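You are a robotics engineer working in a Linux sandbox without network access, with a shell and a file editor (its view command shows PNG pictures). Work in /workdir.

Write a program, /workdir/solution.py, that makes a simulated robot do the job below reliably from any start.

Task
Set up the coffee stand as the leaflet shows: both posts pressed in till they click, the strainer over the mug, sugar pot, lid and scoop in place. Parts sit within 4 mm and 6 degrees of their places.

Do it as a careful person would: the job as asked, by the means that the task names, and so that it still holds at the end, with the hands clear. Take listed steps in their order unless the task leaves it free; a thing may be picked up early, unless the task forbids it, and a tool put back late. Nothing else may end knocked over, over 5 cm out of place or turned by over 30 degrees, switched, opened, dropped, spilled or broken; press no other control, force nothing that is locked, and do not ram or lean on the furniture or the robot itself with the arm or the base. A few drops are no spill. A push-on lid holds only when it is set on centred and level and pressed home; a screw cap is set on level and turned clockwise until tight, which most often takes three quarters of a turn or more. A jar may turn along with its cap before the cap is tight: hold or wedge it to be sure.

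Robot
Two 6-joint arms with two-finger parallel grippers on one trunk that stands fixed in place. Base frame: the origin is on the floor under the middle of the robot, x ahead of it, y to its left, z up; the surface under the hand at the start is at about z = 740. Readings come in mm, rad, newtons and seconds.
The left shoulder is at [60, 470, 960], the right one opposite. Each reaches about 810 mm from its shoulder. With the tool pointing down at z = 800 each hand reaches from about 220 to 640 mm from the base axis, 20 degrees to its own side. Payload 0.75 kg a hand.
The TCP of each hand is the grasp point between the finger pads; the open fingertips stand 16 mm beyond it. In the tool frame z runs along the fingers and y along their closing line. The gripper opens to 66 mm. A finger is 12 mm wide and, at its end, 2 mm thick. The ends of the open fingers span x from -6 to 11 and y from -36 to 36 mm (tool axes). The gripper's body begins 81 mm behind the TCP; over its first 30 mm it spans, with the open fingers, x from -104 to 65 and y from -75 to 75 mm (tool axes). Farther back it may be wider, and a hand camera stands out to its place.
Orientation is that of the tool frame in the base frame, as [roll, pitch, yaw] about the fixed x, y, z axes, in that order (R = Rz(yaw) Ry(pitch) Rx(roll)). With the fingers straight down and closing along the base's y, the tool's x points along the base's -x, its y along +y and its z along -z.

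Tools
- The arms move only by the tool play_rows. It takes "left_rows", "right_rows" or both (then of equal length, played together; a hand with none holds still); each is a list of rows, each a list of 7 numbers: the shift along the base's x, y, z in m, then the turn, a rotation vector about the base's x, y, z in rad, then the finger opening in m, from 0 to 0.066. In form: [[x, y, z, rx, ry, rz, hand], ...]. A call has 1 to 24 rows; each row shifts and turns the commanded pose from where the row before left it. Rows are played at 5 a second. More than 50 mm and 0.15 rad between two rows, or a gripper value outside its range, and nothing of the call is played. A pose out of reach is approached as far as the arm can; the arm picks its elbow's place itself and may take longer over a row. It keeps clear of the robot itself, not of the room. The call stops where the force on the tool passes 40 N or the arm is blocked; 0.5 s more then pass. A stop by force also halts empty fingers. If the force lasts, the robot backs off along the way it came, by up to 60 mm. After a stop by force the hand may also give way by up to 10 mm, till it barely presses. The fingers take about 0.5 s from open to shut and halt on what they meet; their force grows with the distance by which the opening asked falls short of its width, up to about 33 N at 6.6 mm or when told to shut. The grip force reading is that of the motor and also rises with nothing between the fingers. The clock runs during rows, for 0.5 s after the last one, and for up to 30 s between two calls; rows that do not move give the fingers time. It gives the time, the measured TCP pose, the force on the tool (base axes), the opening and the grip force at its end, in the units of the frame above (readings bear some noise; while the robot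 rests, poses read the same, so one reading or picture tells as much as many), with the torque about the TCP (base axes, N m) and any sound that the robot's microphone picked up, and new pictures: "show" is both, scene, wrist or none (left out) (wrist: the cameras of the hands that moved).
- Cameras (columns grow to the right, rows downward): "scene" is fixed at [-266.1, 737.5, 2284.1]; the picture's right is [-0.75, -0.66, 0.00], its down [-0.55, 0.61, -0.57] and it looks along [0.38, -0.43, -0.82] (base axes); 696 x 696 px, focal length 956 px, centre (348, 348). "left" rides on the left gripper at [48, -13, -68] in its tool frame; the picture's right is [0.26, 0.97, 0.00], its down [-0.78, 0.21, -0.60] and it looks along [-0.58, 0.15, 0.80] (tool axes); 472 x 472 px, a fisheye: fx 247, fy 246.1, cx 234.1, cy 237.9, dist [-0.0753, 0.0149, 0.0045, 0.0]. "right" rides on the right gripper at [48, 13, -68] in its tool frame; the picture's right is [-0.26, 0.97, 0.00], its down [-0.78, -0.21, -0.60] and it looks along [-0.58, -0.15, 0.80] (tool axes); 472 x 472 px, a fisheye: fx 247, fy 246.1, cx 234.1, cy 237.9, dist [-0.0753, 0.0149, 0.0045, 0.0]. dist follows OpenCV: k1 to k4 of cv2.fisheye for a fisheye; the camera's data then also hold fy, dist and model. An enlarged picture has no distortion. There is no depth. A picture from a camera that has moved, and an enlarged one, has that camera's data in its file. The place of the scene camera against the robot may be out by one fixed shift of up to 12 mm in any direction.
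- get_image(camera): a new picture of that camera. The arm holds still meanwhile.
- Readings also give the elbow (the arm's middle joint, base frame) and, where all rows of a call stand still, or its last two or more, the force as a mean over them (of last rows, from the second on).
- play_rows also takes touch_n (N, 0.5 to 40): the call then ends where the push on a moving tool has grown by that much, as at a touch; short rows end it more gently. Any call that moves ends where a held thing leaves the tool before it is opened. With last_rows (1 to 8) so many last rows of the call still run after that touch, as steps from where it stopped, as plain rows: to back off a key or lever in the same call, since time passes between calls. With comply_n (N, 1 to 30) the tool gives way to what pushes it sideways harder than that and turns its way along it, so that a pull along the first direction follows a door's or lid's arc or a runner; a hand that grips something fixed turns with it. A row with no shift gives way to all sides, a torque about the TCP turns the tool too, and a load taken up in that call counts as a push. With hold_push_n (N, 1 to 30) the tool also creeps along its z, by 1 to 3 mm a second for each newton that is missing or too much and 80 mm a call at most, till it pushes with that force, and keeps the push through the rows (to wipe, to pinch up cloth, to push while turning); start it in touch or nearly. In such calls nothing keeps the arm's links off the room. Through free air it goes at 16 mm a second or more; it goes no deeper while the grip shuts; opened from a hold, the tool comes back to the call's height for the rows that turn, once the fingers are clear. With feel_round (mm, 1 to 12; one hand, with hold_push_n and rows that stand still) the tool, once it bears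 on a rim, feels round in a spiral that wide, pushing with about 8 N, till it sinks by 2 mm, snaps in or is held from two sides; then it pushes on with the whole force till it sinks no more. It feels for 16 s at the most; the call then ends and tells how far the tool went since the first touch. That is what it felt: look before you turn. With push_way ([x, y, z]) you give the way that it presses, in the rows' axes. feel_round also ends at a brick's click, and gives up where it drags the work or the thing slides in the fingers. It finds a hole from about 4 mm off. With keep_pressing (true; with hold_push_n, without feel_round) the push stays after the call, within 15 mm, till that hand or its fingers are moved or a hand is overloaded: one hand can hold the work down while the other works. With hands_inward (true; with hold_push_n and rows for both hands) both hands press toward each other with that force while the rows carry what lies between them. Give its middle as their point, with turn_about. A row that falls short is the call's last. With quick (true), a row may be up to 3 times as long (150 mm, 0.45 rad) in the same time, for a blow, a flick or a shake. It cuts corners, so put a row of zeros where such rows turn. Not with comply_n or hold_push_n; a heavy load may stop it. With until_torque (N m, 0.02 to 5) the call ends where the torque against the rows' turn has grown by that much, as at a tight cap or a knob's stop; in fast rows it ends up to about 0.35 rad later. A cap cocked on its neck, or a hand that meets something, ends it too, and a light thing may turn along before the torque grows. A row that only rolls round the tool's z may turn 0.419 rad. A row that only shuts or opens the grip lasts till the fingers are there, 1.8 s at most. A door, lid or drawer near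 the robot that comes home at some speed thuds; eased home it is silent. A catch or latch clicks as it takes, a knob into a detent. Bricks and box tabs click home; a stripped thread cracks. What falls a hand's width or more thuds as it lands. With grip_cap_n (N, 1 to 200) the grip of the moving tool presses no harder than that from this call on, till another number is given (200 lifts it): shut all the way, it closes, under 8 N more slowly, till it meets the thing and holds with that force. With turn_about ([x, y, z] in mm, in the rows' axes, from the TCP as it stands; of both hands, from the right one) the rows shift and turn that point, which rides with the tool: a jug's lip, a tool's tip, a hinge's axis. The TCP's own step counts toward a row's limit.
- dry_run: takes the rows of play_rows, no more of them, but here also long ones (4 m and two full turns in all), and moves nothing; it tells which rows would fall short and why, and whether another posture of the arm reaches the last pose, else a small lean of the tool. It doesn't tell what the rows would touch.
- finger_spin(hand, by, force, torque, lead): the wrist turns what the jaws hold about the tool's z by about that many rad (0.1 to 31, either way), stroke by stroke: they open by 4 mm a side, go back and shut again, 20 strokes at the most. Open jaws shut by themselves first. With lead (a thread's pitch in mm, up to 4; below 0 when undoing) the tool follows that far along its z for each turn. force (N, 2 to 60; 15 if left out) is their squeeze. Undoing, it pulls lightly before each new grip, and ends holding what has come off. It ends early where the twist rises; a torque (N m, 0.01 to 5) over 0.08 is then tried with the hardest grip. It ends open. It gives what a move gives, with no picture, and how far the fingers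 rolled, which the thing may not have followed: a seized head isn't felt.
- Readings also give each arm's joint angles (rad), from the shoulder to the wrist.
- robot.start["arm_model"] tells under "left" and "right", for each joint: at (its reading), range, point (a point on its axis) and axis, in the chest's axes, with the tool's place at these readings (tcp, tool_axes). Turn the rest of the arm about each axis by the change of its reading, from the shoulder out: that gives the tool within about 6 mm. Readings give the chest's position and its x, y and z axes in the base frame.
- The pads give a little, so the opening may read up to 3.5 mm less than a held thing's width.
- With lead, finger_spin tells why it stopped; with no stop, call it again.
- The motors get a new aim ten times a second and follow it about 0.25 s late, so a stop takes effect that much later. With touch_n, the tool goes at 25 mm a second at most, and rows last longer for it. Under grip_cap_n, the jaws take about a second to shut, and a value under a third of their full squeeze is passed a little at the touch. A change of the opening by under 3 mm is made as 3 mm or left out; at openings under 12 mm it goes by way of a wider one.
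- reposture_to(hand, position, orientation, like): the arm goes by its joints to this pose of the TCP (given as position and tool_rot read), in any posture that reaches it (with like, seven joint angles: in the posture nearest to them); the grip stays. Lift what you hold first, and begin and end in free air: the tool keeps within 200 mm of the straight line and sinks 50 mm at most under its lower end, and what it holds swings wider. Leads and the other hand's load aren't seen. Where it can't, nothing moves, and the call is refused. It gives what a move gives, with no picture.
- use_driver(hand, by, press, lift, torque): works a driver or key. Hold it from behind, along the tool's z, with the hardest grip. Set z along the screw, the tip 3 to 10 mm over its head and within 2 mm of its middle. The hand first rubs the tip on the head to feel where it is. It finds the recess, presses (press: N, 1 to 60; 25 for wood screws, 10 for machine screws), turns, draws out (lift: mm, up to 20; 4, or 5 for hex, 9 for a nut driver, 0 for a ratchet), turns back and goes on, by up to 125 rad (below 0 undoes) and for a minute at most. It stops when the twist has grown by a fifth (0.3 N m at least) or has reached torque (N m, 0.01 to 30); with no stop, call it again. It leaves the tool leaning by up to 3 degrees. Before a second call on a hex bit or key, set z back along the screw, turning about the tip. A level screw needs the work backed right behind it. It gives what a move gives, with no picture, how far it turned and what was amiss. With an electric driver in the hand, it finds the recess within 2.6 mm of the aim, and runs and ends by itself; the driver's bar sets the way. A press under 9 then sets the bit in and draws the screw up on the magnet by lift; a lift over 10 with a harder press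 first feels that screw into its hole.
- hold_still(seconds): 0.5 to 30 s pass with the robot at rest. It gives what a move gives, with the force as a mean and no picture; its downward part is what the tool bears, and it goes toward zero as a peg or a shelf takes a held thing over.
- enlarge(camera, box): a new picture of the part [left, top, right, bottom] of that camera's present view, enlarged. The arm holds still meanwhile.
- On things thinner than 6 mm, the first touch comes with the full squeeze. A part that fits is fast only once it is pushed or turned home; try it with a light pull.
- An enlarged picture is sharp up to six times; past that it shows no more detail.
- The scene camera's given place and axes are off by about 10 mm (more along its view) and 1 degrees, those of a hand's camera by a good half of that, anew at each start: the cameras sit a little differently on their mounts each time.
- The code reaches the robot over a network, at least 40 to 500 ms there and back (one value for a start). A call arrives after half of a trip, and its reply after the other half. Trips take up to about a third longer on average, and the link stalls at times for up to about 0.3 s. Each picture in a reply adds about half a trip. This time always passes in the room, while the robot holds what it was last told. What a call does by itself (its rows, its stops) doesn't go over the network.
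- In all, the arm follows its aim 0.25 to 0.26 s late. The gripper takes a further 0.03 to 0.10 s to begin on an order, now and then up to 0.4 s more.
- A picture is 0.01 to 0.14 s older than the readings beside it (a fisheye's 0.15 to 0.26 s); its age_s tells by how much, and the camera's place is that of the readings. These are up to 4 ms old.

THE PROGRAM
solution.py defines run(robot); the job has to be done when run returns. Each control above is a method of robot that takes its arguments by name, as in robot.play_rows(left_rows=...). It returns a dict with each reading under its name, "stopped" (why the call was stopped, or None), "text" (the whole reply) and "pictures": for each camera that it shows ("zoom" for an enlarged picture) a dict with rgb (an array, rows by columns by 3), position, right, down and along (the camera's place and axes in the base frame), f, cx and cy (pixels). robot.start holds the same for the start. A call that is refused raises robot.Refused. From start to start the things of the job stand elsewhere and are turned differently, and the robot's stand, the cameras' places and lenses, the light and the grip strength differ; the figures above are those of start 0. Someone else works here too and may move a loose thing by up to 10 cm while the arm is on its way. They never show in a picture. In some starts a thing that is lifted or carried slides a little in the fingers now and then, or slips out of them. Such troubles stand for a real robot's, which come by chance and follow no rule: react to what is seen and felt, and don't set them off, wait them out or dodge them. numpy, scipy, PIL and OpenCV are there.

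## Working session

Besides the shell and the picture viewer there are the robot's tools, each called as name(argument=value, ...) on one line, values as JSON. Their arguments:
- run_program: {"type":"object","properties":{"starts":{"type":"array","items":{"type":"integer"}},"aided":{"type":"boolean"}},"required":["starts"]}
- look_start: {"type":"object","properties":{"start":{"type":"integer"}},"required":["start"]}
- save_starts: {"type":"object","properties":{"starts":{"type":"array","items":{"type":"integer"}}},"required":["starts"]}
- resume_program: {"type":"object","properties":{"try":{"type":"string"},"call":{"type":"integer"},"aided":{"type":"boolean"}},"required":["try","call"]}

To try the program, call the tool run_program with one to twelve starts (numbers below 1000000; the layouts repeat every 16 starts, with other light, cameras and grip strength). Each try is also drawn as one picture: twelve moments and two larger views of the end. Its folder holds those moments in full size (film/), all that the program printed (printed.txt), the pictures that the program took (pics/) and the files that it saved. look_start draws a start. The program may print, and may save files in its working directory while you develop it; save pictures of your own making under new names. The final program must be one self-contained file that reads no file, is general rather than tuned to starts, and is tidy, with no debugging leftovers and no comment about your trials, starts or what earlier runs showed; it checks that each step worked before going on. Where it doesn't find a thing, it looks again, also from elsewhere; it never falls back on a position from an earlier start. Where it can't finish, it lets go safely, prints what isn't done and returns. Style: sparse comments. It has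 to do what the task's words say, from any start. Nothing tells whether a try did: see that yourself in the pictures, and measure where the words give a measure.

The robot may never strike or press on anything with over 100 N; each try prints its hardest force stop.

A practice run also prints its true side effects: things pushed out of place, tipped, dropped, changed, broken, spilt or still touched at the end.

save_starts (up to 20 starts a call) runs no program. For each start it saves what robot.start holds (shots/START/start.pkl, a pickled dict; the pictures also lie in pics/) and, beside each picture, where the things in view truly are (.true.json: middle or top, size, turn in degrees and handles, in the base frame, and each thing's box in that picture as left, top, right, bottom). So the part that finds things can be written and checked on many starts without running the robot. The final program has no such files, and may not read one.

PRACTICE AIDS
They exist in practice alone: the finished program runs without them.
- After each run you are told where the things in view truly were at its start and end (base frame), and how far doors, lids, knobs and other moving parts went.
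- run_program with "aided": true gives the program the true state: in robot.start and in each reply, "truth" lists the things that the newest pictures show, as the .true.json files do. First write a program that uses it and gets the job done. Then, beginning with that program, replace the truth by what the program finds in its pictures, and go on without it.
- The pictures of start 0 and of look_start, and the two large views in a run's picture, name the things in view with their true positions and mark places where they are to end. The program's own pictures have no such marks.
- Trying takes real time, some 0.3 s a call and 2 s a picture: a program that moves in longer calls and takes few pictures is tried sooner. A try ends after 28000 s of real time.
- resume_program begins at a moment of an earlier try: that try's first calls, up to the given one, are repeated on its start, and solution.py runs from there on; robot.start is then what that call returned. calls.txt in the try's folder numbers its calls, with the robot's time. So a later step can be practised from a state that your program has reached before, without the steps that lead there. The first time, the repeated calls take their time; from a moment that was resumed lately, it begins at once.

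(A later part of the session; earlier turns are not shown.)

```bash
cd /workdir; cat src/e_arm.py src/c_parts.py
```

```text
# ---------------------------------------------------------------- the arms

UPPER, CRANK, FORE, HAND = math.hypot(60, 300), math.atan2(60, 300), 300.0, 199.7
LOW = np.array([-2.9, -1.7, 0.42, -2.6, 0.25, -2.9])
HIGH = np.array([2.9, 1.17, 2.95, 2.6, 2.13, 2.9])
PARK = np.array([-0.1, -0.3, 1.6, 0, 1.84, 0])
SPRINGS = np.array([130, 265, 220, 100, 130, 100]) * 1000.0
OPEN = 66.0
METRES = np.array([1000, 1000, 1000, 1, 1, 1])
CAMERAS = {"left": pose(rotv([-0.5442, -0.4184, 1.2639]), (47.7, -12.7, -67.7)),
           "right": pose(rotv([-0.4485, -0.5823, 1.7589]), (47.6, 12.6, -68.0))}
FISHEYE = np.array([[247, 0, 234.1], [0, 246.1, 237.9], [0, 0, 1]]), np.array([-0.0753, 0.0149, 0.0045, 0])


class Setback(Exception):
    """A step did not go as planned."""


class Replan(Setback):
    """Things are not where the plan took them to be."""


class Lost(Setback):
    """A thing has gone from its place or from the hand."""

    def __init__(self, thing):
        super().__init__("the %s is not where it was" % thing.name)
        self.thing = thing


def camera_of(picture):
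    U, _, V = np.linalg.svd(np.array([picture["right"], picture["down"], picture["along"]]).T)
    return pose(U @ V, picture["position"])


class Arm:
    """One arm. Joint vectors are as the motors read them; tool_at and solve give and take true poses."""

    def __init__(self, robot, side):
        self.robot, self.side = robot, side
        self.sign = -1 if side == "left" else 1
        self.shoulder = np.array([60, -470.0 * self.sign, 960])
        self.offsets, self.camera, self.white = np.zeros(6), CAMERAS[side], np.ones(3)
        self.held, self.grip, self.width = None, OPEN, 0.0
        self.trim, self.way, self.bias = np.zeros((2, 6)), np.zeros(6), np.zeros(6)
        self.note(robot.start)
        self.set_aim(self.q + self.lag(self.q)[0])
        lens = inv(self.read) @ camera_of(robot.start["pictures"][side])
        self.lens = lens if norm(between(lens, self.camera)[:3]) > 2.2 else self.camera

    def frames(self, q):
        """The axes of the six joints, a point on each, and the tool's pose."""
        waist = rot_z(self.sign * q[0])
        elbow = self.shoulder + waist @ rot_y(q[1] + CRANK)[:, 2] * UPPER
        fore = waist @ rot_y(q[1] + q[2])
        wrist = elbow + FORE * fore[:, 2]
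        rolled = fore @ rot_z(self.sign * q[3])
        R = rolled @ rot_y(q[4]) @ rot_z(self.sign * q[5])
        axes = np.array([self.sign * Z, waist[:, 1], waist[:, 1], self.sign * fore[:, 2], rolled[:, 1], self.sign * R[:, 2]])
        return axes, np.array([self.shoulder, self.shoulder, elbow, wrist, wrist, wrist]), pose(R, wrist + HAND * R[:, 2])

    def forward(self, q):
        return self.frames(q)[2]

    def inverse(self, T):
        """Joint angles for one pose or many; NaN where the wrist cannot get there."""
        W = T[..., :3, 3] - HAND * T[..., :3, 2] - self.shoulder
        turn, out = np.arctan2(W[..., 1], W[..., 0]), np.hypot(W[..., 0], W[..., 1])
        far = np.hypot(out, W[..., 2])
        cos = (UPPER ** 2 + far ** 2 - FORE ** 2) / (2 * UPPER * far)
        upper = np.arctan2(out, W[..., 2]) - np.arccos(np.where(np.abs(cos) < 1, cos, np.nan))
        fore = np.arctan2(out - UPPER * np.sin(upper), W[..., 2] - UPPER * np.cos(upper))
        c, s, cf, sf = np.cos(turn), np.sin(turn), np.cos(fore), np.sin(fore)
        M = np.stack([c * cf, s * cf, -sf, -s, c, 0 * c, c * sf, s * sf, cf], -1).reshape(T[..., :3, :3].shape) @ T[..., :3, :3]
        return np.stack([self.sign * turn, upper - CRANK, fore - upper + CRANK,
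                         self.sign * np.arctan2(M[..., 1, 2], M[..., 0, 2]), np.arccos(np.clip(M[..., 2, 2], -1, 1)),
                         self.sign * np.arctan2(M[..., 2, 1], -M[..., 2, 0])], -1)

    def tool_at(self, q):
        return self.forward(q + self.offsets)

    def solve(self, T):
        return self.inverse(T) - self.offsets

    def jacobian(self, q, point):
        axes, origins, _ = self.frames(q + self.offsets)
        return np.vstack([np.cross(axes, point - origins).T, axes.T])

    @property
    def tool(self):
        return self.tool_at(self.q)

    def note(self, reply):
        side = self.side
        self.read = pose(Rotation.from_euler("xyz", reply[side + "_tool_rot"]).as_matrix(), reply[side + "_position"])
        self.q = self.inverse(nudged(self.read, self.bias))
        if np.isnan(self.q).any():
            self.q = np.delete(reply[side + "_joint angles"], 2)
        self.opening = max(0.0, float(reply[side + "_opening"]))
        self.force = np.array(reply.get(side + "_mean force", reply[side + "_contact_force"]), float)  # dbg
        if self.held and self.held.kind is POST and any(sound in str(reply.get("heard")) for sound in ("snap", "click")):
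            self.held.fast = True
        return reply

    def call(self, tool, **arguments):
        try:
            return getattr(self.robot, tool)(**arguments)
        except self.robot.Refused as refusal:
            raise Setback("the %s arm refused: %s" % (self.side, refusal)) from refusal

    def lag(self, q):
        """How far the aim leads a joint at rest under gravity, and the width of its friction to either side."""
        upper, fore, out = math.sin(q[1] + CRANK), math.sin(q[1] + q[2]), self.forward(np.r_[0, q[1:]])[0, 2]
        sag = [0, 2 - 17.5 * upper - 16.5 * fore - 1.6 * out, -1.5 - 3 * fore - 4.6 * out,
               8 * math.sin(q[3]) * math.sin(q[4]), -1 - 2 * out, 0]
        return np.array(sag) / 1000, np.array([2.3, 5.2 + 10.5 * upper + 7.7 * fore, 5.3, 2, 2.5, 2]) / 1000

    def lead(self, q, way):
        sag, friction = self.lag(q)
        up, down = self.trim
        return sag + way * friction + ((1 + way) * up + (1 - way) * down) / 2

    def set_aim(self, q):
        self.aim, self.command = q.copy(), self.forward(q)

    def row(self, T):
        """The row that takes the commanded pose to T."""
        step = np.round(between(self.command, T) / METRES, 4)
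        self.command = nudged(self.command, step * METRES)
        return [*step, self.grip / 1000]

    def send(self, aims, rest=0, **options):
        """Plays the aims, one to a row, and then some still rows."""
        if not np.isfinite(aims).all():
            raise Setback("the %s arm cannot reach that far" % self.side)
        rows = []
        for aim in aims:
            count, steps = 0, [np.full(6, np.inf)]
            while max(max(norm(s[:3]) / 49, norm(s[3:]) / 0.148) for s in steps) > 1:
                count += 1
                poses = [self.forward(q) for q in np.linspace(self.aim, aim, count + 1)]
                steps = [between(A, B) for A, B in zip(poses, poses[1:])]
            rows += [self.row(T) for T in poses[1:]]
            self.aim = aim
        rows += [[0, 0, 0, 0, 0, 0, self.grip / 1000]] * rest
        for first in range(0, len(rows), 24):
            reply = self.note(self.call("play_rows", **{self.side + "_rows": rows[first:first + 24]}, **options))
            stopped = reply["stopped"] or "out of reach" * ("out of reach" in reply["text"])
            if stopped:
                self.set_aim(self.q)
            if self.held and ("left the tool" in stopped or self.opening < 0.4 * self.width):
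                raise Lost(self.held)
            if stopped:
                return stopped
        return None

    def head(self, dq):
        """Notes which way each joint turns last."""
        self.way = np.where(np.abs(dq) > 0.0005, np.sign(dq), self.way)

    def follow(self, path, speed=40.0, rest=0, **options):
        """Goes along the joint path, easing in and out, with sag and friction made up for."""
        path = np.array([self.q] + list(path))
        if not np.isfinite(path).all():
            raise Setback("the %s arm cannot reach that far" % self.side)
        poses = [self.forward(q) for q in path]
        steps = [between(A, B) for A, B in zip(poses, poses[1:])]
        length = np.r_[0, np.cumsum([max(norm(s[:3]), 320 * norm(s[3:]), 1e-6) for s in steps])]
        count = math.ceil(length[-1] / speed)
        pace = np.minimum(1, 0.4 * np.minimum(np.arange(1, count + 3), np.arange(count + 2, 0, -1))) if count > 1 else [1]
        marks = np.r_[0, np.cumsum(pace)] / np.sum(pace) * length[-1]
        points = np.array([np.interp(marks, length, joint) for joint in path.T]).T
        aims = []
        for last, q in zip(points, points[1:]):
            self.head(q - last)
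            aims.append(q + self.lead(q, self.way))
        return self.send(aims, rest, **options)

    def learn(self, goal, rate):
        """Trims the lead by what a move in free air fell short."""
        share = np.where(np.outer([1, -1], self.way) < 0, [0.6, 0.6, 0.9, 1, 1, 1], 1)
        self.trim += share * np.clip(goal - self.q, -0.025, 0.025) * rate

    def go(self, path, speed=40.0, rest=2, **options):
        stopped = self.follow(path, speed, rest, **options)
        if stopped:
            raise Setback("the %s arm stopped: %s" % (self.side, stopped))
        self.learn(path[-1], 0.5 if rest > 1 else 0)

    def line(self, T, start=None, step=15.0):
        """Joints along the straight way to T."""
        start = self.tool if start is None else start
        d = between(start, T)
        count = math.ceil(max(norm(d[:3]) / step, norm(d[3:]) / 0.08, 1))
        return self.solve(np.array([nudged(start, d * k / count) for k in range(1, count + 1)]))

    def glide(self, T, speed=12.0, rest=3, **options):
        path = self.line(T)
        if not within(path).all():
            raise Setback("the %s arm cannot reach that far" % self.side)
        self.go(path, speed, rest, **options)

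    def inch(self, point, move, learn=0.7):
        """Shifts a point, given in the tool frame, by a short way. The wrist's joints stick, so they stay as they are."""
        dq = np.r_[np.linalg.solve(self.jacobian(self.q, apply(self.tool, point))[:3, :3], move), 0, 0, 0]
        goal = self.q + dq
        self.head(dq)
        if not self.send(np.linspace(self.q, goal, math.ceil(norm(move) / 3) + 1) + self.lead(goal, self.way), 3):
            self.learn(goal, learn)

    def settle(self, T, point=(0, 0, 0), near=0.7, tilt=0.015):
        """Brings the tool to T, and then the point, given in the tool frame, closer still."""
        for _ in range(3):
            miss = between(self.tool, T)
            if norm(miss[:3]) > 7 or norm(miss[3:]) > tilt:
                self.glide(T)
        for _ in range(3):
            miss = apply(T, point) - apply(self.tool, point)
            if norm(miss * [1, 1, 0.5]) > near:
                self.inch(point, miss)

    def close_in(self, T, point=(0, 0, 0), learn=0.0):
        """The last few millimetres to T. Nothing is to be learnt from a move that may end in a touch."""
        self.inch(point, apply(T, point) - apply(self.tool, point), learn)

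    def relax(self):
        """Takes the strain out of the joints, so that the hand stays where it is when it lets go."""
        self.send([self.q + self.lead(self.q, np.zeros(6))], 1)

    def press(self, T, point, force, rows=4, rest=2):
        """Aims past T by as much as the joints give when the point pushes with that force."""
        q = self.solve(T)
        give = self.jacobian(q, apply(T, point))[:3].T @ force / SPRINGS
        return self.send(np.linspace(self.aim, q + give + self.lead(q, np.sign(give)), rows + 1)[1:], rest)

    def resync(self, q):
        """Goes to q by its joints, which also makes the aim known exactly."""
        T = self.forward(q)
        self.note(self.call("reposture_to", hand=self.side, position=list(T[:3, 3]), like=list(np.insert(q, 2, 0)),
                            orientation=list(Rotation.from_matrix(T[:3, :3]).as_euler("xyz"))))
        self.set_aim(q)

    def set_grip(self, opening, rest=2, **options):
        self.grip = float(np.clip(opening, 0, OPEN))
        return self.send([], rest, **options)

    def shoot(self, points=None):
        """An enlarged picture that takes in the points, or a wide one."""
        low, high = (95, 45), (375, 285)
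        if points is not None:
            C = apply(inv(self.tool @ self.camera), points)
            C[:, 2] = np.maximum(C[:, 2], 0.35 * np.linalg.norm(C, axis=1))
            uv = cv2.fisheye.distortPoints((C[:, :2] / C[:, 2:])[None], *FISHEYE)[0]
            low = np.clip(uv.min(0), [85, 30], [330, 300])
            high = np.clip(uv.max(0), low + 60, [390, 360])
        picture = self.call("enlarge", camera=self.side, box=[int(v) for v in (*low, *high)])["pictures"]["zoom"]
        T = camera_of(picture) @ inv(self.lens)
        self.q, self.bias = self.inverse(T), between(self.read, T)
        return View(picture, self)


def within(q, margin=0.0):
    return ((q > LOW + margin) & (q < HIGH - margin)).all(-1)


# ---------------------------------------------------------------- the parts

TABLE_Z = 740.0
BASE_TOP, RECESS, PEG, SCOOP_HOLE = 24.0, 6.0, 14.0, 16.0
MUG_SPOT, POT_SPOT, SCOOP_SPOT, POST_SPOTS = (-35, 0), (80, -18), (85, 36), ((-93, 0), (23, 0))
POT_TOP, LID_PLUG, SHOULDER, YOKE_TOP, BEAKER_TOP, BLOCK_TOP = 46.0, 5.9, 144.0, 12.0, 80.0, 22.0
BLOCK_SPOTS, SOCK = (-60, 0, 60), 60.0


class Kind:
    """A shape with its main paint and its symmetry about z (0: round).

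    Its rests on the table, and the further ones in which a fall may leave it, are given by the axis that points up."""

    def __init__(self, shape, paint, fold, rests=(Z,), falls=(), step=5.0, handle=False):
        self.shape, self.paint, self.fold, self.handle = shape, paint, fold, shape[1:] if handle else []
        self.cloud = np.vstack([apply(part.at, part.surface(step)) for part in shape])
        self.mid = (self.cloud.min(0) + self.cloud.max(0)) / 2
        self.radius = np.linalg.norm(self.cloud - self.mid, axis=1).max()
        self.hull = self.cloud[ConvexHull(self.cloud).vertices]
        self.rests, self.falls = ([self.laid(unit(up)) for up in ups] for ups in (rests, falls))

    def laid(self, up):
        return pose(turn_between(up, Z), (0, 0, TABLE_Z - (self.hull @ up).min()))

    def yaws(self, rest, step):
        """The turns on the table, step degrees apart, that differ from each other."""
        alike = self.fold == 0 and abs(rest[2, 2]) > 0.99
        return np.arange(0, step if alike else 360 // max(1, self.fold), step) * DEG


def mug_shape():
    wall = [(0, 0), (26, 0), (27.4, 1.3), (27.4, 53.8), (28.1, 55), (27.3, 56), (25.7, 56), (24.9, 55), (25.9, 53.8),
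            (25.9, 3), (0, 3)]
    handle = [(0, -27.4, 17.5), (0, -44, 22.6), (0, -44, 43.2), (0, -39.3, 47.9), (0, -27.4, 47.9)]
    return ([Lathe(wall, [WHITE] * 3 + [NAVY, NAVY, WHITE, NAVY, NAVY, SHADE, SHADE])]
            + [rod(a, b, 2.7, NAVY) for a, b in zip(handle, handle[1:])])


def yoke_shape():
    ring = Lathe([(27.7, 0), (39, 0), (39, YOKE_TOP), (27.7, YOKE_TOP), (27.7, 0)], WOOD, plain=(4,))
    return ([ring] + box(33, 76, -16, 16, 0, YOKE_TOP, WOOD, [(58, 0, 5.9, -9)])
            + box(-76, -33, -16, 16, 0, YOKE_TOP, WOOD, [(-58, 0, 5.9, -9)]))


BASE = Kind(box(-118, 118, -56, 56, 0, BASE_TOP, WOOD,
                [(*MUG_SPOT, 28.7, BASE_TOP - RECESS), (*POT_SPOT, 25.3, BASE_TOP - RECESS),
                 (*SCOOP_SPOT, 6.5, BASE_TOP - SCOOP_HOLE)] + [(*s, 6.35, BASE_TOP - PEG) for s in POST_SPOTS]), WOOD, 1)
MUG = Kind(mug_shape(), SHADE, 1, falls=[(0.82, 0.57, 0.01), (-0.82, 0.57, 0.01), -Z], handle=True)
POT = Kind([Lathe([(0, 0), (24.05, 0), (24.5, POT_TOP), (22.4, POT_TOP), (22.25, 29), (0, 29)], [RED] * 4 + [WHITE])],
           RED, 0, falls=[Y, -Z])
LID = Kind([Lathe([(0, 0), (17.8, 0), (17.8, LID_PLUG), (25, LID_PLUG), (25, 7.85), (8, 14), (8, 23.9), (6, 26), (0, 26)],
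                  [RED] * 5 + [BLACK] * 3)], RED, 0, falls=[(0, 0.69, -0.72)], step=4.0)
SCOOP = Kind([Lathe([(0, 0), (4.1, 0), (6, 2), (6, 76), (0, 76)], PINE),
              Lathe([(0, -6), (7.3, -5.7), (13.45, -1), (15, 6), (12.9, 6), (11, 0), (0, -4)], PINE,
                    pose(rotv(X * PI / 2), (0, 0, 89)), plain=(1,))],
             PINE, 1, [Y, -Y], step=4.0)
POST = Kind([Lathe([(0, 0), (6, 0), (6, PEG), (11, PEG), (11, 21.8), (7.9, 25.9), (10.2, 32.7), (8.3, 39.7),
                    (8.8, SHOULDER), (4.9, SHOULDER), (4.9, 155), (3.3, 158), (0, 158)], WOOD)],
            WOOD, 0, [], [(0, 1, -0.018)], step=4.0)
YOKE = Kind(yoke_shape(), WOOD, 2, step=4.0)
STRAINER = Kind([Lathe([(0, -60), (5, -59), (19, -25), (24, 0), (34, 0), (34, 1.6), (33.5, 2.6), (23.7, 2.6), (18, -25),
                        (0, -58)], PINE, plain=(1, 2, 8)), rod((0, -45, 6), (0, -81, 6), 5.7, WOOD, ())],
                PINE, 1, [], [(0.83, 0.34, 0.44), (-0.83, 0.34, 0.44), (0, -0.11, -0.99)], step=4.0, handle=True)
BEAKER = Kind([Lathe([(0, 0), (32, 0), (32, BEAKER_TOP), (30, BEAKER_TOP), (30, 2), (0, 2)], STEEL)], STEEL, 0, step=7.0)
BLOCK = Kind(box(-90, 90, -30, 30, 0, BLOCK_TOP, PINE, [(x, 0, 6.8, 8) for x in BLOCK_SPOTS]), PINE, 2, step=7.0)
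REST = Kind(box(-51, -39.4, -30, 30, 0, 12, PINE) + box(39.4, 51, -30, 30, 0, 12, PINE)
            + box(-39.4, 39.4, -8, 8, 0, 5.2, PINE), PINE, 2, step=4.0)
LEAFLET = Kind([Block([(x, y, z) for x, z in ((-130, 0), (0, 266), (130, 0)) for y in (-210, 210)], WHITE)], WHITE, 2,
               step=18.0)
PLATFORM = Kind(box(120, 200, -640, 640, 760, 840, BLACK), BLACK, 2, step=18.0)

TIP, FINGER = 16.0, 90.0
HAND_BOXES = np.array([[[-26, -77, -98], [26, 77, -72]], [[-116, -24, -138], [22, 24, -93]],
                       [[20, -25, -96], [67, 25, -68]], [[-38, -38, -222], [38, 38, -130]]], float)


def finger_corners(opening, side, near, far):
    return [(x, side * (opening / 2 + y), TIP - d) for d in (near, far)
            for x in (7.9 + 0.214 * d, -2.2 - 0.342 * d) for y in (0.09 * d - 0.14, 0.82 + 0.406 * d)]


@functools.lru_cache(64)
def fingers(opening, near=0, far=FINGER):
    return [Block(finger_corners(opening, side, near, far), BLACK) for side in (1, -1)]


def finger_gap(P, opening):
    """About how far points, given in the tool frame, lie outside the fingers."""
    x, y, d = P[:, 0], np.abs(P[:, 1]) - opening / 2, TIP - P[:, 2]
    across = np.maximum(np.maximum(x - 7.9 - 0.214 * d - 0.3 * np.maximum(d - 35, 0), -2.2 - 0.342 * d - x) * 0.95, np.abs(x) - 31)
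    through = np.maximum(np.maximum(np.minimum(0.09 * d, 4) - y, (y - 0.82 - 0.406 * d) * 0.93), y - 29)
    return outside(np.stack([across, through, np.maximum(-d, d - FINGER)], -1))


def body_gap(P):
    return outside(np.maximum(HAND_BOXES[:, 0] - P[:, None], P[:, None] - HAND_BOXES[:, 1])).min(1)


def outside(excess):
    return np.linalg.norm(np.maximum(excess, 0), axis=-1) + np.minimum(excess.max(-1), 0)
```

```bash
cd /workdir; cat src/f_world.py
```

```text
# ---------------------------------------------------------------- what is where

ARM_DOUBT = np.r_[np.array([1.0, 0.9, 0.9, 2, 2, 2.2]) * DEG, 5, 5, 5, np.full(3, 0.45 * DEG)]
TABLE_TONE = np.array([130, 160, 173])


class Thing:
    """A part or an obstacle. T is its pose in the room or, while it is held, in the tool's frame."""

    def __init__(self, name, kind, slot):
        self.name, self.kind, self.slot = name, kind, slice(slot, slot + 6)
        self.T, self.rest, self.holder = None, None, None
        self.support, self.seat, self.depth, self.grip = None, None, 0.0, None
        self.last, self.goal, self.quality = None, None, 0.0
        self.fast, self.astray, self.tight = False, False, False

    @property
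    def pose(self):
        return self.holder.tool @ self.T if self.holder else self.T

    @property
    def middle(self):
        return apply(self.pose, self.kind.mid)

    @property
    def cloud(self):
        return apply(self.pose, self.kind.cloud)

    @property
    def done(self):
        return bool(self.goal) and self.goal.holds(self, 6 if self.fast else 3.5) and self.fast == self.goal.clicks

    def level(self):
        """Lays it on its rest, which fixes its height and tilt."""
        if self.rest is not None:
            self.T = flat_pose(*self.T[:2, 3], 0, yaw_of(self.T @ inv(self.rest))) @ self.rest


class World:
    """A Kalman filter over both arms' calibration and the poses of all things."""

    def __init__(self, arms):
        self.arms = arms
        kinds = dict(base=BASE, leaflet=LEAFLET, block=BLOCK, beaker=BEAKER, rest=REST, mug=MUG, pot=POT, lid=LID,
                     scoop=SCOOP, post_a=POST, post_b=POST, yoke=YOKE, strainer=STRAINER)
        self.things = [Thing(name, kind, 24 + 6 * k) for k, (name, kind) in enumerate(kinds.items())]
        vars(self).update({thing.name: thing for thing in self.things})
        self.parts, self.posts = self.things[5:], [self.post_a, self.post_b]
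        self.P = np.diag(np.r_[ARM_DOUBT, ARM_DOUBT, np.ones(6 * len(kinds))] ** 2)

    def known(self, *but):
        return [thing for thing in self.things if thing.T is not None and thing not in but]

    def room(self, *but):
        return Room(np.vstack([PLATFORM.cloud] + [thing.cloud for thing in self.known(*but) if not thing.holder]))

    def tie(self, index, H, sigmas):
        """Makes these states follow H times the others, give or take sigmas."""
        rows = H @ self.P
        own = rows @ H.T + np.diag(np.square(sigmas))
        self.P[index], self.P[:, index] = rows, rows.T
        self.P[index, index] = own

    def put(self, thing, T, doubt=(3, 3, 3, 0.03, 0.03, 0.05), rest=None, holder=None, support=None, by=None):
        """Sets a pose anew; the doubt counts against its support, or against the arm by which it is known."""
        thing.T, thing.rest, thing.holder, thing.support = T, rest, holder, support
        thing.seat = inv(support.T) @ T if support else None
        H = np.zeros((6, len(self.P)))
        if support:
            H[:, support.slot] = np.eye(6)
            H[:3, support.slot][:, 3:] = np.cross(np.eye(3), T[:3, 3] - support.T[:3, 3]).T
        elif by:
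            first = 12 * self.arms.index(by)
            H[:, first:first + 6] = by.jacobian(by.q, T[:3, 3])
        self.tie(thing.slot, H, doubt)

    def slacken(self, thing, by):
        """Leaves room for a thing to have shifted and turned: a held one between the pads."""
        A = np.eye(6)
        A[:3, 3:] = np.cross(np.eye(3), thing.T[:3, 3] * bool(thing.holder)).T
        self.P[thing.slot, thing.slot] += A @ np.diag(np.square(by)) @ A.T

    def loosen(self, thing, by=(0.4, 0.4, 0.4, 0.004, 0.004, 0.004)):
        """Leaves room for the arm's own small errors, which change from one posture to the next."""
        if thing.support and thing.support.T is not None:
            self.put(thing, thing.support.T @ thing.seat, (1, 1, 0.5, 0.01, 0.01, 0.03), thing.rest, support=thing.support)
        self.P[thing.slot, thing.slot] += np.diag(np.square(by))
        if thing.rest is not None:
            thing.level()
            self.tie(slice(thing.slot.start + 2, thing.slot.start + 5), np.zeros((3, len(self.P))), [0.7, 0.004, 0.004])

    def drift(self, arm):
        first = 12 * self.arms.index(arm)
        self.P[first:first + 6, first:first + 6] += np.diag(np.square([0.001, 0.0015, 0.0015, 0.002, 0.002, 0.002]))

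    def reseat(self):
        for thing in self.known():
            if thing.support and thing.support.T is not None:
                thing.T = thing.support.pose @ thing.seat

    def slopes(self, view, thing, point):
        """How the thing's pose against the camera changes with the filter's state."""
        H = np.zeros((6, len(self.P)))
        first, R = 12 * self.arms.index(view.arm), view.tool[:3, :3]
        if thing and not thing.holder:
            H[:, first:first + 6] = -view.arm.jacobian(view.q, point)
        H[:3, first + 6:first + 9] = -R
        H[:, first + 9:first + 12] = -np.vstack([np.cross(R.T, point - view.eye).T, R])
        if thing:
            H[:, thing.slot] = np.kron(np.eye(2), R if thing.holder else np.eye(3))
        return H

    def absorb(self, H, S, change, cov):
        gain = self.P @ H.T @ np.linalg.inv(S)
        self.P = self.P - gain @ (S - cov) @ gain.T
        self.P = (self.P + self.P.T) / 2
        step = gain @ change
        for arm, x in zip(self.arms, step[:24].reshape(2, 12)):
            arm.offsets, arm.camera = arm.offsets + x[:6], nudged(arm.camera, x[6:])
        for thing in self.known():
            thing.T = nudged(thing.T, step[thing.slot])

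    def scenery(self, view, *but):
        """The bodies that may hide a thing or show behind it."""
        bodies = [(fingers(round(view.opening, 1)), view.tool), (PLATFORM.shape, np.eye(4))]
        for thing in self.known(*but):
            if not thing.holder or thing.holder is view.arm:
                bodies.append((thing.kind.shape, view.tool @ thing.T if thing.holder else thing.T))
        return bodies

    def sight_fingers(self, view):
        """Calibrates the camera's place on the hand."""
        view.locate()
        H = self.slopes(view, None, view.tool[:3, 3])
        S = H @ self.P @ H.T + np.diag(np.square([0.15, 0.15, 0.15, 0.004, 0.004, 0.004]))
        tips, fits = fingers(round(view.opening, 1), 0, 30), []
        depth = math.sqrt(view.T[:3, 2] @ S[:3, :3] @ view.T[:3, 2])
        for k in (-1.6, -0.8, 0, 0.8, 1.6) if depth > 1 else (0,):
            T = shifted(view.tool, view.T[:3, 2] * k * depth)
            if depth > 1:
                T = slide(view, tips, T, [], 4 * depth)[0]
            for reaches in ((14, 8), (5, 3)):
                fit = refine(view, tips, T, view.tool, S, [(fingers(round(view.opening, 1), 30), T)], reaches)
                T = fit.T
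            fits.append(fit)
        fit = max(fits, key=lambda f: f.quality)
        if fit.quality > 0.45:
            self.absorb(H, S, between(view.tool, fit.T), fit.cov)
        return fit.quality

    def predict(self, view, thing):
        """Where the view should show the thing, the slopes of that, and its covariance."""
        view.locate()
        T = view.tool @ thing.T if thing.holder else thing.T
        H = self.slopes(view, thing, T[:3, 3])
        sight = apply(T, thing.kind.mid) - view.eye
        blur = norm(sight) / view.f
        floor = np.diag(np.square(np.r_[np.full(3, 0.05 + 0.2 * blur), np.full(3, (0.1 + 0.3 * blur) / thing.kind.radius)]))
        floor[:3, :3] += np.outer(sight, sight) * ((0.2 + 0.3 * blur) / thing.kind.radius) ** 2
        return T, H, H @ self.P @ H.T + floor

    def match(self, view, thing, starts=()):
        """The best fit of the thing near where it is expected."""
        T, _, S = self.predict(view, thing)
        others = self.scenery(view, thing)
        scale = view.f / max(30.0, (apply(T, thing.kind.mid) - view.eye) @ view.T[:3, 2])
        doubt = math.sqrt(np.trace(S[:3, :3]) / 2 + np.trace(S[3:, 3:]) * norm(thing.kind.mid) ** 2 / 3)
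        starts = list(starts) or [T]
        if doubt * scale > 4:
            starts.append(slide(view, thing.kind.shape, starts[0], others, 3 * doubt)[0])
        reaches = (22, 12, 7, 4) if doubt * scale > 8 else (12, 7, 4) if doubt * scale > 2 else (7, 4, 3)
        fits = [refine(view, thing.kind.shape, start, T, S, others, reaches) for start in starts]
        return max(fits, key=lambda f: f.quality * min(1.0, f.cover / 25))

    def sight(self, view, thing, starts=(), least=0.5, gate=40):
        """Takes in what the view shows of the thing. True: seen. False: not where it was. None: hidden."""
        if not thing.holder:
            self.loosen(thing)
        fit = self.match(view, thing, starts)
        if fit.quality < 0.8 and fit.cover >= 12 and not starts:
            before, level = self.P.copy(), thing.rest is not None
            self.slacken(thing, (3, 3, 1, 0.005, 0.005, 0.06) if level else (2, 2, 2, 0.04, 0.04, 0.06))
            second = self.match(view, thing)
            if second.quality > max(fit.quality + 0.12, 0.6) and second.cover > 0.7 * fit.cover:
                fit = second
            else:
                self.P = before
        thing.quality = fit.quality
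        thing.fit = fit  # dbg
        if fit.cover < 12:
            return None
        T, H, S = self.predict(view, thing)
        change = between(T, fit.T)
        if change @ np.linalg.solve(S, change) > gate:
            if thing.holder or fit.quality < 0.85 or fit.cover < 40:
                return False
            self.P[thing.slot, thing.slot] += np.outer(change, change)
            T, H, S = self.predict(view, thing)
        if fit.quality < least:
            return False
        self.absorb(H, S, change, fit.cov)
        if thing.support and thing.support.T is not None:
            thing.seat = inv(thing.support.T) @ thing.T
        elif thing.astray and thing.rest is None and not thing.holder:
            self.ground(thing)
        self.reseat()
        return True

    def ground(self, thing):
        """A fallen thing that comes near the table touches it."""
        lowest = thing.cloud[thing.cloud[:, 2].argmin()]
        if lowest[2] < TABLE_Z + 11:
            H = np.zeros((1, len(self.P)))
            H[0, thing.slot] = np.r_[Z, np.cross(lowest - thing.T[:3, 3], Z)]
            S = H @ self.P @ H.T + 0.3
            share = S / (S + 1.5)
            self.absorb(H, S, share[0] * (TABLE_Z - lowest[2]), (1 - share) * S)

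    def turn_over(self, view, thing):
        """Tells whether a lying thing shows its other side, and if so lays it that way."""
        plain, before = self.match(view, thing), (thing.T, thing.rest)
        thing.T, thing.rest = (None if T is None else T @ pose(rot_z(PI)) for T in before)
        if plain.cover > 60 and self.match(view, thing).quality > plain.quality + 0.15:
            return True
        thing.T, thing.rest = before
        return False

    def aim_handle(self, thing, views):
        """Turns a round thing so that its handle lies where the views show it, and tells how plain that is."""
        yaws = wrap(np.arange(72) * 5 * DEG)
        spine = np.vstack([apply(part.at, np.outer([0.4, 1, 1.6], part.mid)) for part in thing.kind.handle])
        spine = np.vstack([spine @ rot_z(yaw).T for yaw in yaws])
        score = np.zeros(len(yaws))
        for view in views:
            T = self.predict(view, thing)[0]
            P = apply(T, spine)
            uv, far = view.project(P), np.linalg.norm(P - view.eye, axis=1)
            clear = cast([(thing.kind.shape[:1], T)] + self.scenery(view, thing), view.eye, unit(P - view.eye))[0] > far - 2
            ij = np.clip(uv.astype(int), 0, view.size - 1)
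            value = (view.score(uv, thing.kind.handle[0].paint[0]) - 0.3) * clear * view.inside(uv)
            value *= np.where(value > 0, self.unexplained(view, thing)[ij[:, 1], ij[:, 0]], 1)
            score += value.reshape(len(yaws), -1).mean(1)
        score = (2 * score + np.roll(score, 1) + np.roll(score, -1)) / 4
        if score.max() > score[0] + 0.12:
            thing.T = thing.T @ pose(rot_z(yaws[score.argmax()]))
            thing.seat = inv(thing.support.T) @ thing.T if thing.support else None
            axis = np.r_[0, 0, 0, thing.T[:3, 2]]
            self.P[thing.slot, thing.slot] += np.outer(axis, axis) * 0.1 ** 2
        return score.max()

    def unexplained(self, view, thing):
        """For each pixel, how far no known thing accounts for it (0 to 1)."""
        view.locate()
        grid = np.arange(2, view.size, 4.0)
        uv = np.stack(np.meshgrid(grid, grid), -1).reshape(-1, 2)
        bodies = self.scenery(view, thing)
        _, paint, _, owner = cast(bodies, view.eye, view.rays(uv))
        ground = view.on_plane(uv, TABLE_Z + 20)
        blind = (owner == 0) | (owner == 1) | (np.abs(ground[:, 0] - 560) > 440) | (np.abs(ground[:, 1] + 50) > 720)
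        blind |= np.isin(owner, [k for k, (shape, _) in enumerate(bodies) if shape is LEAFLET.shape])

        def spread(mask):
            mask = cv2.dilate(mask.reshape(len(grid), -1).astype(np.uint8), np.ones((3, 3), np.uint8))
            return cv2.resize(mask, (view.size, view.size), interpolation=cv2.INTER_NEAREST)

        taken = spread(blind).astype(np.float32)
        for p in set(paint[owner > 1]):
            suits = view.S[..., p] if p != STEEL else 1 - view.S[..., [WOOD, PINE, RED]].max(-1)
            taken = np.maximum(taken, spread((paint == p) & (owner > 1)) * cv2.dilate(suits, np.ones((3, 3), np.uint8)))
        return 1 - taken

    def candidates(self, view, thing, rests, near):
        """Poses at which the thing's colours lie on unexplained pixels, as (score, pose, rest)."""
        if not rests:
            return []
        kind, free, found = thing.kind, self.unexplained(view, thing), []
        mask = cv2.morphologyEx((view.S[..., kind.paint] * free > 0.5).astype(np.uint8), cv2.MORPH_CLOSE, np.ones((5, 5)))
        _, _, stats, centres = cv2.connectedComponentsWithStats(mask)
        for k, rest in itertools.product(np.argsort(-stats[1:, 4])[:5] + 1, rests):
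            spot = view.on_plane(centres[k:k + 1], apply(rest, kind.mid)[2])[0]
            span = kind.radius * view.f / norm(spot - view.eye) / (unit(spot - view.eye) @ view.T[:3, 2]) ** 2
            if 0.03 * span ** 2 + 15 < stats[k, 4] < 25 * span ** 2 and (near is None or norm((spot - near)[:2]) < 200):
                found += correlate(view, free, kind, rest, spot, kind.yaws(rest, 15), span, stats[k])
        return sorted(found, key=lambda c: -c[0])

    def find(self, thing, views, rests, near, least, doubt=(8, 8, 1, 0.01, 0.01, 0.2)):
        """Searches the views for the thing and takes the best find over least into the filter. Gives its score, or 0."""
        before, best = (dict(vars(thing)), self.P.copy()), (least, None)
        for view in views:
            tried = []
            for score, T, rest in self.candidates(view, thing, rests, near):
                if score + 0.95 < best[0] or len(tried) == 3:
                    break
                if all((np.abs(between(T, U)) > [12, 12, 12, 0.5, 0.5, 0.5]).any() for U in tried):
                    tried.append(T)
                    self.put(thing, T, doubt, rest if doubt[2] <= 1 else None)
                    fit = self.match(view, thing)
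                    best = max(best, (score + fit.quality * min(1.0, fit.cover / 30), (fit.T, thing.rest, view)),
                               key=lambda b: b[0])
            if best[0] > 1.62:
                break
        if best[1]:
            T, rest, first = best[1]
            self.put(thing, T, (40, 40, *doubt[2:]), rest)
            if self.sight(first, thing, [T], 0.35):
                for view in views:
                    if view is not first:
                        self.sight(view, thing)
                if thing.kind.handle:
                    self.aim_handle(thing, views)
                return best[0]
        vars(thing).update(before[0])
        self.P = before[1]
        return 0.0

    def find_seated(self, thing, views, spots, least=0.62):
        """Tries each of the spots for the thing, and takes it to be in the one that fits best."""
        def seat(spot):
            self.put(thing, spot.T, (1, 1, 1, 0.02, 0.02, 0.1), support=spot.support)
            fits = [self.match(view, thing) for view in views]
            return sum(f.quality * f.cover for f in fits) / (10 + sum(f.cover for f in fits))

        scores = [seat(spot) for spot in spots]
        note("  seated", thing.name, np.round(scores, 2).tolist())
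        if max(scores, default=0) < least:
            thing.T = thing.support = None
            return False
        spot = spots[np.argmax(scores)]
        seat(spot)
        thing.depth = spot.depth
        return True

    def sockets(self, *supports):
        """The free holes of the peg block and of the base that take a post."""
        spots = [Spot(flat_pose(x, 0, BLOCK_TOP - PEG), self.block, PEG) for x in BLOCK_SPOTS]
        spots += [Spot(flat_pose(*hole, BASE_TOP - PEG), self.base, PEG, 0.5) for hole in POST_SPOTS]
        feet = [thing.T[:3, 3] for thing in self.known() if thing.kind in (POST, SCOOP) and not thing.holder]
        return [spot for spot in spots if spot.support in supports and spot.support.T is not None
                and all(norm(spot.T[:3, 3] - foot) > 15 for foot in feet)]

    def look_for(self, thing, views, near=None, least=1.0):
        """Searches the views for a thing, as things of its kind lie at first or as a mishap may have left it."""
        if thing is self.leaflet:
            return self.find_leaflet(views)
        if thing.kind is POST and self.find_seated(thing, views, self.sockets(self.block), 0.62 + 0.1 * thing.astray):
            return True
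        if thing is self.strainer and self.find_in_beaker(views, near, least):
            return True
        if thing.astray:
            return self.find_astray(thing, views, near, least)
        if thing is self.yoke:
            return self.find(thing, views, thing.kind.rests, near, least, (8, 8, 8, 0.15, 0.15, 0.2))
        return self.find(thing, views, thing.kind.rests[:1], near, least)

    def find_in_beaker(self, views, near, least):
        """The beaker's bare steel hardly shows, so it is found by the strainer that hangs in it."""
        thing, before = self.strainer, (dict(vars(self.strainer)), self.P.copy())
        self.beaker.T, beaker = None, self.beaker.T
        found = self.find(thing, views, [pose(p=(0, 0, TABLE_Z + BEAKER_TOP))], near, least)
        self.beaker.T = beaker
        if found and thing.astray and beaker is not None and norm((thing.T - beaker)[:2, 3]) > 12:
            vars(thing).update(before[0])
            self.P = before[1]
            return False
        if found:
            self.put(self.beaker, flat_pose(*thing.T[:2, 3], TABLE_Z))
            thing.depth = SOCK
        return found

    def find_astray(self, thing, views, near, least):
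        """Tries all ways for a thing to lie on the table and then, where it may, on or against other things."""
        kind = thing.kind
        score = self.find(thing, views, kind.rests, near, least)
        score = self.find(thing, views, kind.falls, near, max(least, score + 0.05), (8, 8, 1.5, 0.08, 0.08, 0.2)) or score
        if score and cKDTree(self.room(thing).points[:, :2]).query(thing.cloud[:, :2])[0].min() > 5:
            return score
        poses = [shifted(rest, up * Z) for rest in kind.rests + kind.falls for up in (6, BASE_TOP)]
        return self.find(thing, views, poses, near, max(least, score - 0.05), (8, 8, 10, 0.2, 0.2, 0.2)) or score

    def find_all(self, views):
        """Searches the views for all that is not known yet, the big things first."""
        for thing in (self.base, self.leaflet, self.block, self.post_a, self.post_b, self.yoke, self.strainer, self.pot,
                      self.lid, self.mug, self.rest, self.scoop):
            if thing.T is None:
                self.look_for(thing, views)

    def find_leaflet(self, views):
        """Tries the tent card's white face at all places along the back of the table."""
        u, v = (a.ravel() for a in np.meshgrid(np.linspace(-0.08, 1.08, 12), np.linspace(-1.08, 1.08, 22)))
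        face = np.c_[130 * (u - 1), 210 * v, TABLE_Z + 266 * u]
        sign = np.where((u > 0) & (u < 1) & (np.abs(v) < 1), 1.0, -3.0)
        shifts = np.array(list(itertools.product(range(740, 1000, 15), range(-400, 500, 25), [0])))
        yaws = np.arange(-40, 41, 4) * DEG
        score = np.zeros((len(yaws), len(shifts)))
        for view in views:
            view.locate()
            white = cv2.dilate(view.S[..., WHITE], np.ones((3, 3), np.uint8))
            value = (white - 0.35) * (view.S[..., BLACK] < 0.5)
            for k, yaw in enumerate(yaws):
                uv = view.project(face @ rot_z(yaw).T + shifts[:, None])
                ij = np.clip(uv.astype(int), 0, view.size - 1)
                score[k] += (value[ij[..., 1], ij[..., 0]] * view.inside(uv)) @ sign
        k, n = np.unravel_index(score.argmax(), score.shape)
        self.leaflet.worth = score.max()  # dbg
        if score.max() > 25:
            self.put(self.leaflet, flat_pose(*shifts[n, :2], TABLE_Z, yaws[k]), rest=LEAFLET.rests[0])
        return self.leaflet.T is not None


def correlate(view, free, kind, rest, spot, yaws, span, blob):
    """Slides the kind's picture, at each yaw, over a blob and gives the best place for each."""
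    cell = max(1.0, span / 18)
    half, home = 23, view.project(spot)
    reach = int(min(22, max(blob[2:4]) / 2 / cell * 0.6 + 6 + 10 * (blob[4] < 0.3 * span ** 2)))
    grid = np.arange(-half - reach, half + reach + 1) * cell
    uv = home + np.stack(np.meshgrid(grid, grid), -1)
    ij = np.clip(uv.astype(int), 0, view.size - 1)
    valid = (free[ij[..., 1], ij[..., 0]] * view.inside(uv, 0)).astype(np.float32)
    S = view.S[ij[..., 1], ij[..., 0]]
    D, found = view.rays(uv[reach:-reach, reach:-reach].reshape(-1, 2)), []

    size = (fft.next_fast_len(len(grid), True),) * 2
    spectra = fft.rfft2(np.moveaxis(np.dstack([S, np.ones_like(valid)]), -1, 0) * valid, size)

    def total(*terms):
        product = sum(spectrum * fft.rfft2(mask.astype(np.float32), size).conj() for spectrum, mask in terms)
        return fft.irfft2(product, size)[:2 * reach + 1, :2 * reach + 1]

    for yaw in yaws:
        T = pose(rot_z(yaw) @ rest[:3, :3])
        T[:3, 3] = spot - T[:3, :3] @ kind.mid
        _, paint, _, owner = cast([(kind.shape, T)], view.eye, D)
        paint = np.where(owner == 0, paint, -1).reshape(2 * half + 1, -1)
        inside = (paint >= 0).astype(np.uint8)
        if inside.sum() < 10:
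            continue
        ring = cv2.dilate(inside, np.ones((5, 5), np.uint8)) - inside
        score = total(*[(1.6 * spectra[p] - 0.6 * spectra[-1], paint == p) for p in set(paint[paint >= 0])])
        score /= 0.3 * inside.sum() + 0.7 * total((spectra[-1], inside))
        _, best, _, corner = cv2.minMaxLoc(score - total((spectra[kind.paint], ring)) / ring.sum())
        there = view.on_plane([home + (np.array(corner) - reach) * cell], spot[2])[0]
        found.append((best, shifted(T, there - spot), rest))
    return found


def balance_white(arm, views):
    """Scales the camera's colours so that the table has its usual tone."""
    pixels = np.vstack([view.raw[:view.size // 2:4, ::4].reshape(-1, 3) for view in views]).astype(np.float32)
    blue = pixels[(pixels[:, 2] > 1.12 * pixels[:, 0]) & (pixels[:, 2] > 0.92 * pixels[:, 1]) & (pixels[:, 1] > 60)]
    if len(blue) > 500:
        arm.white = TABLE_TONE / np.median(blue, 0)
    for view in views:
        view.develop()
```

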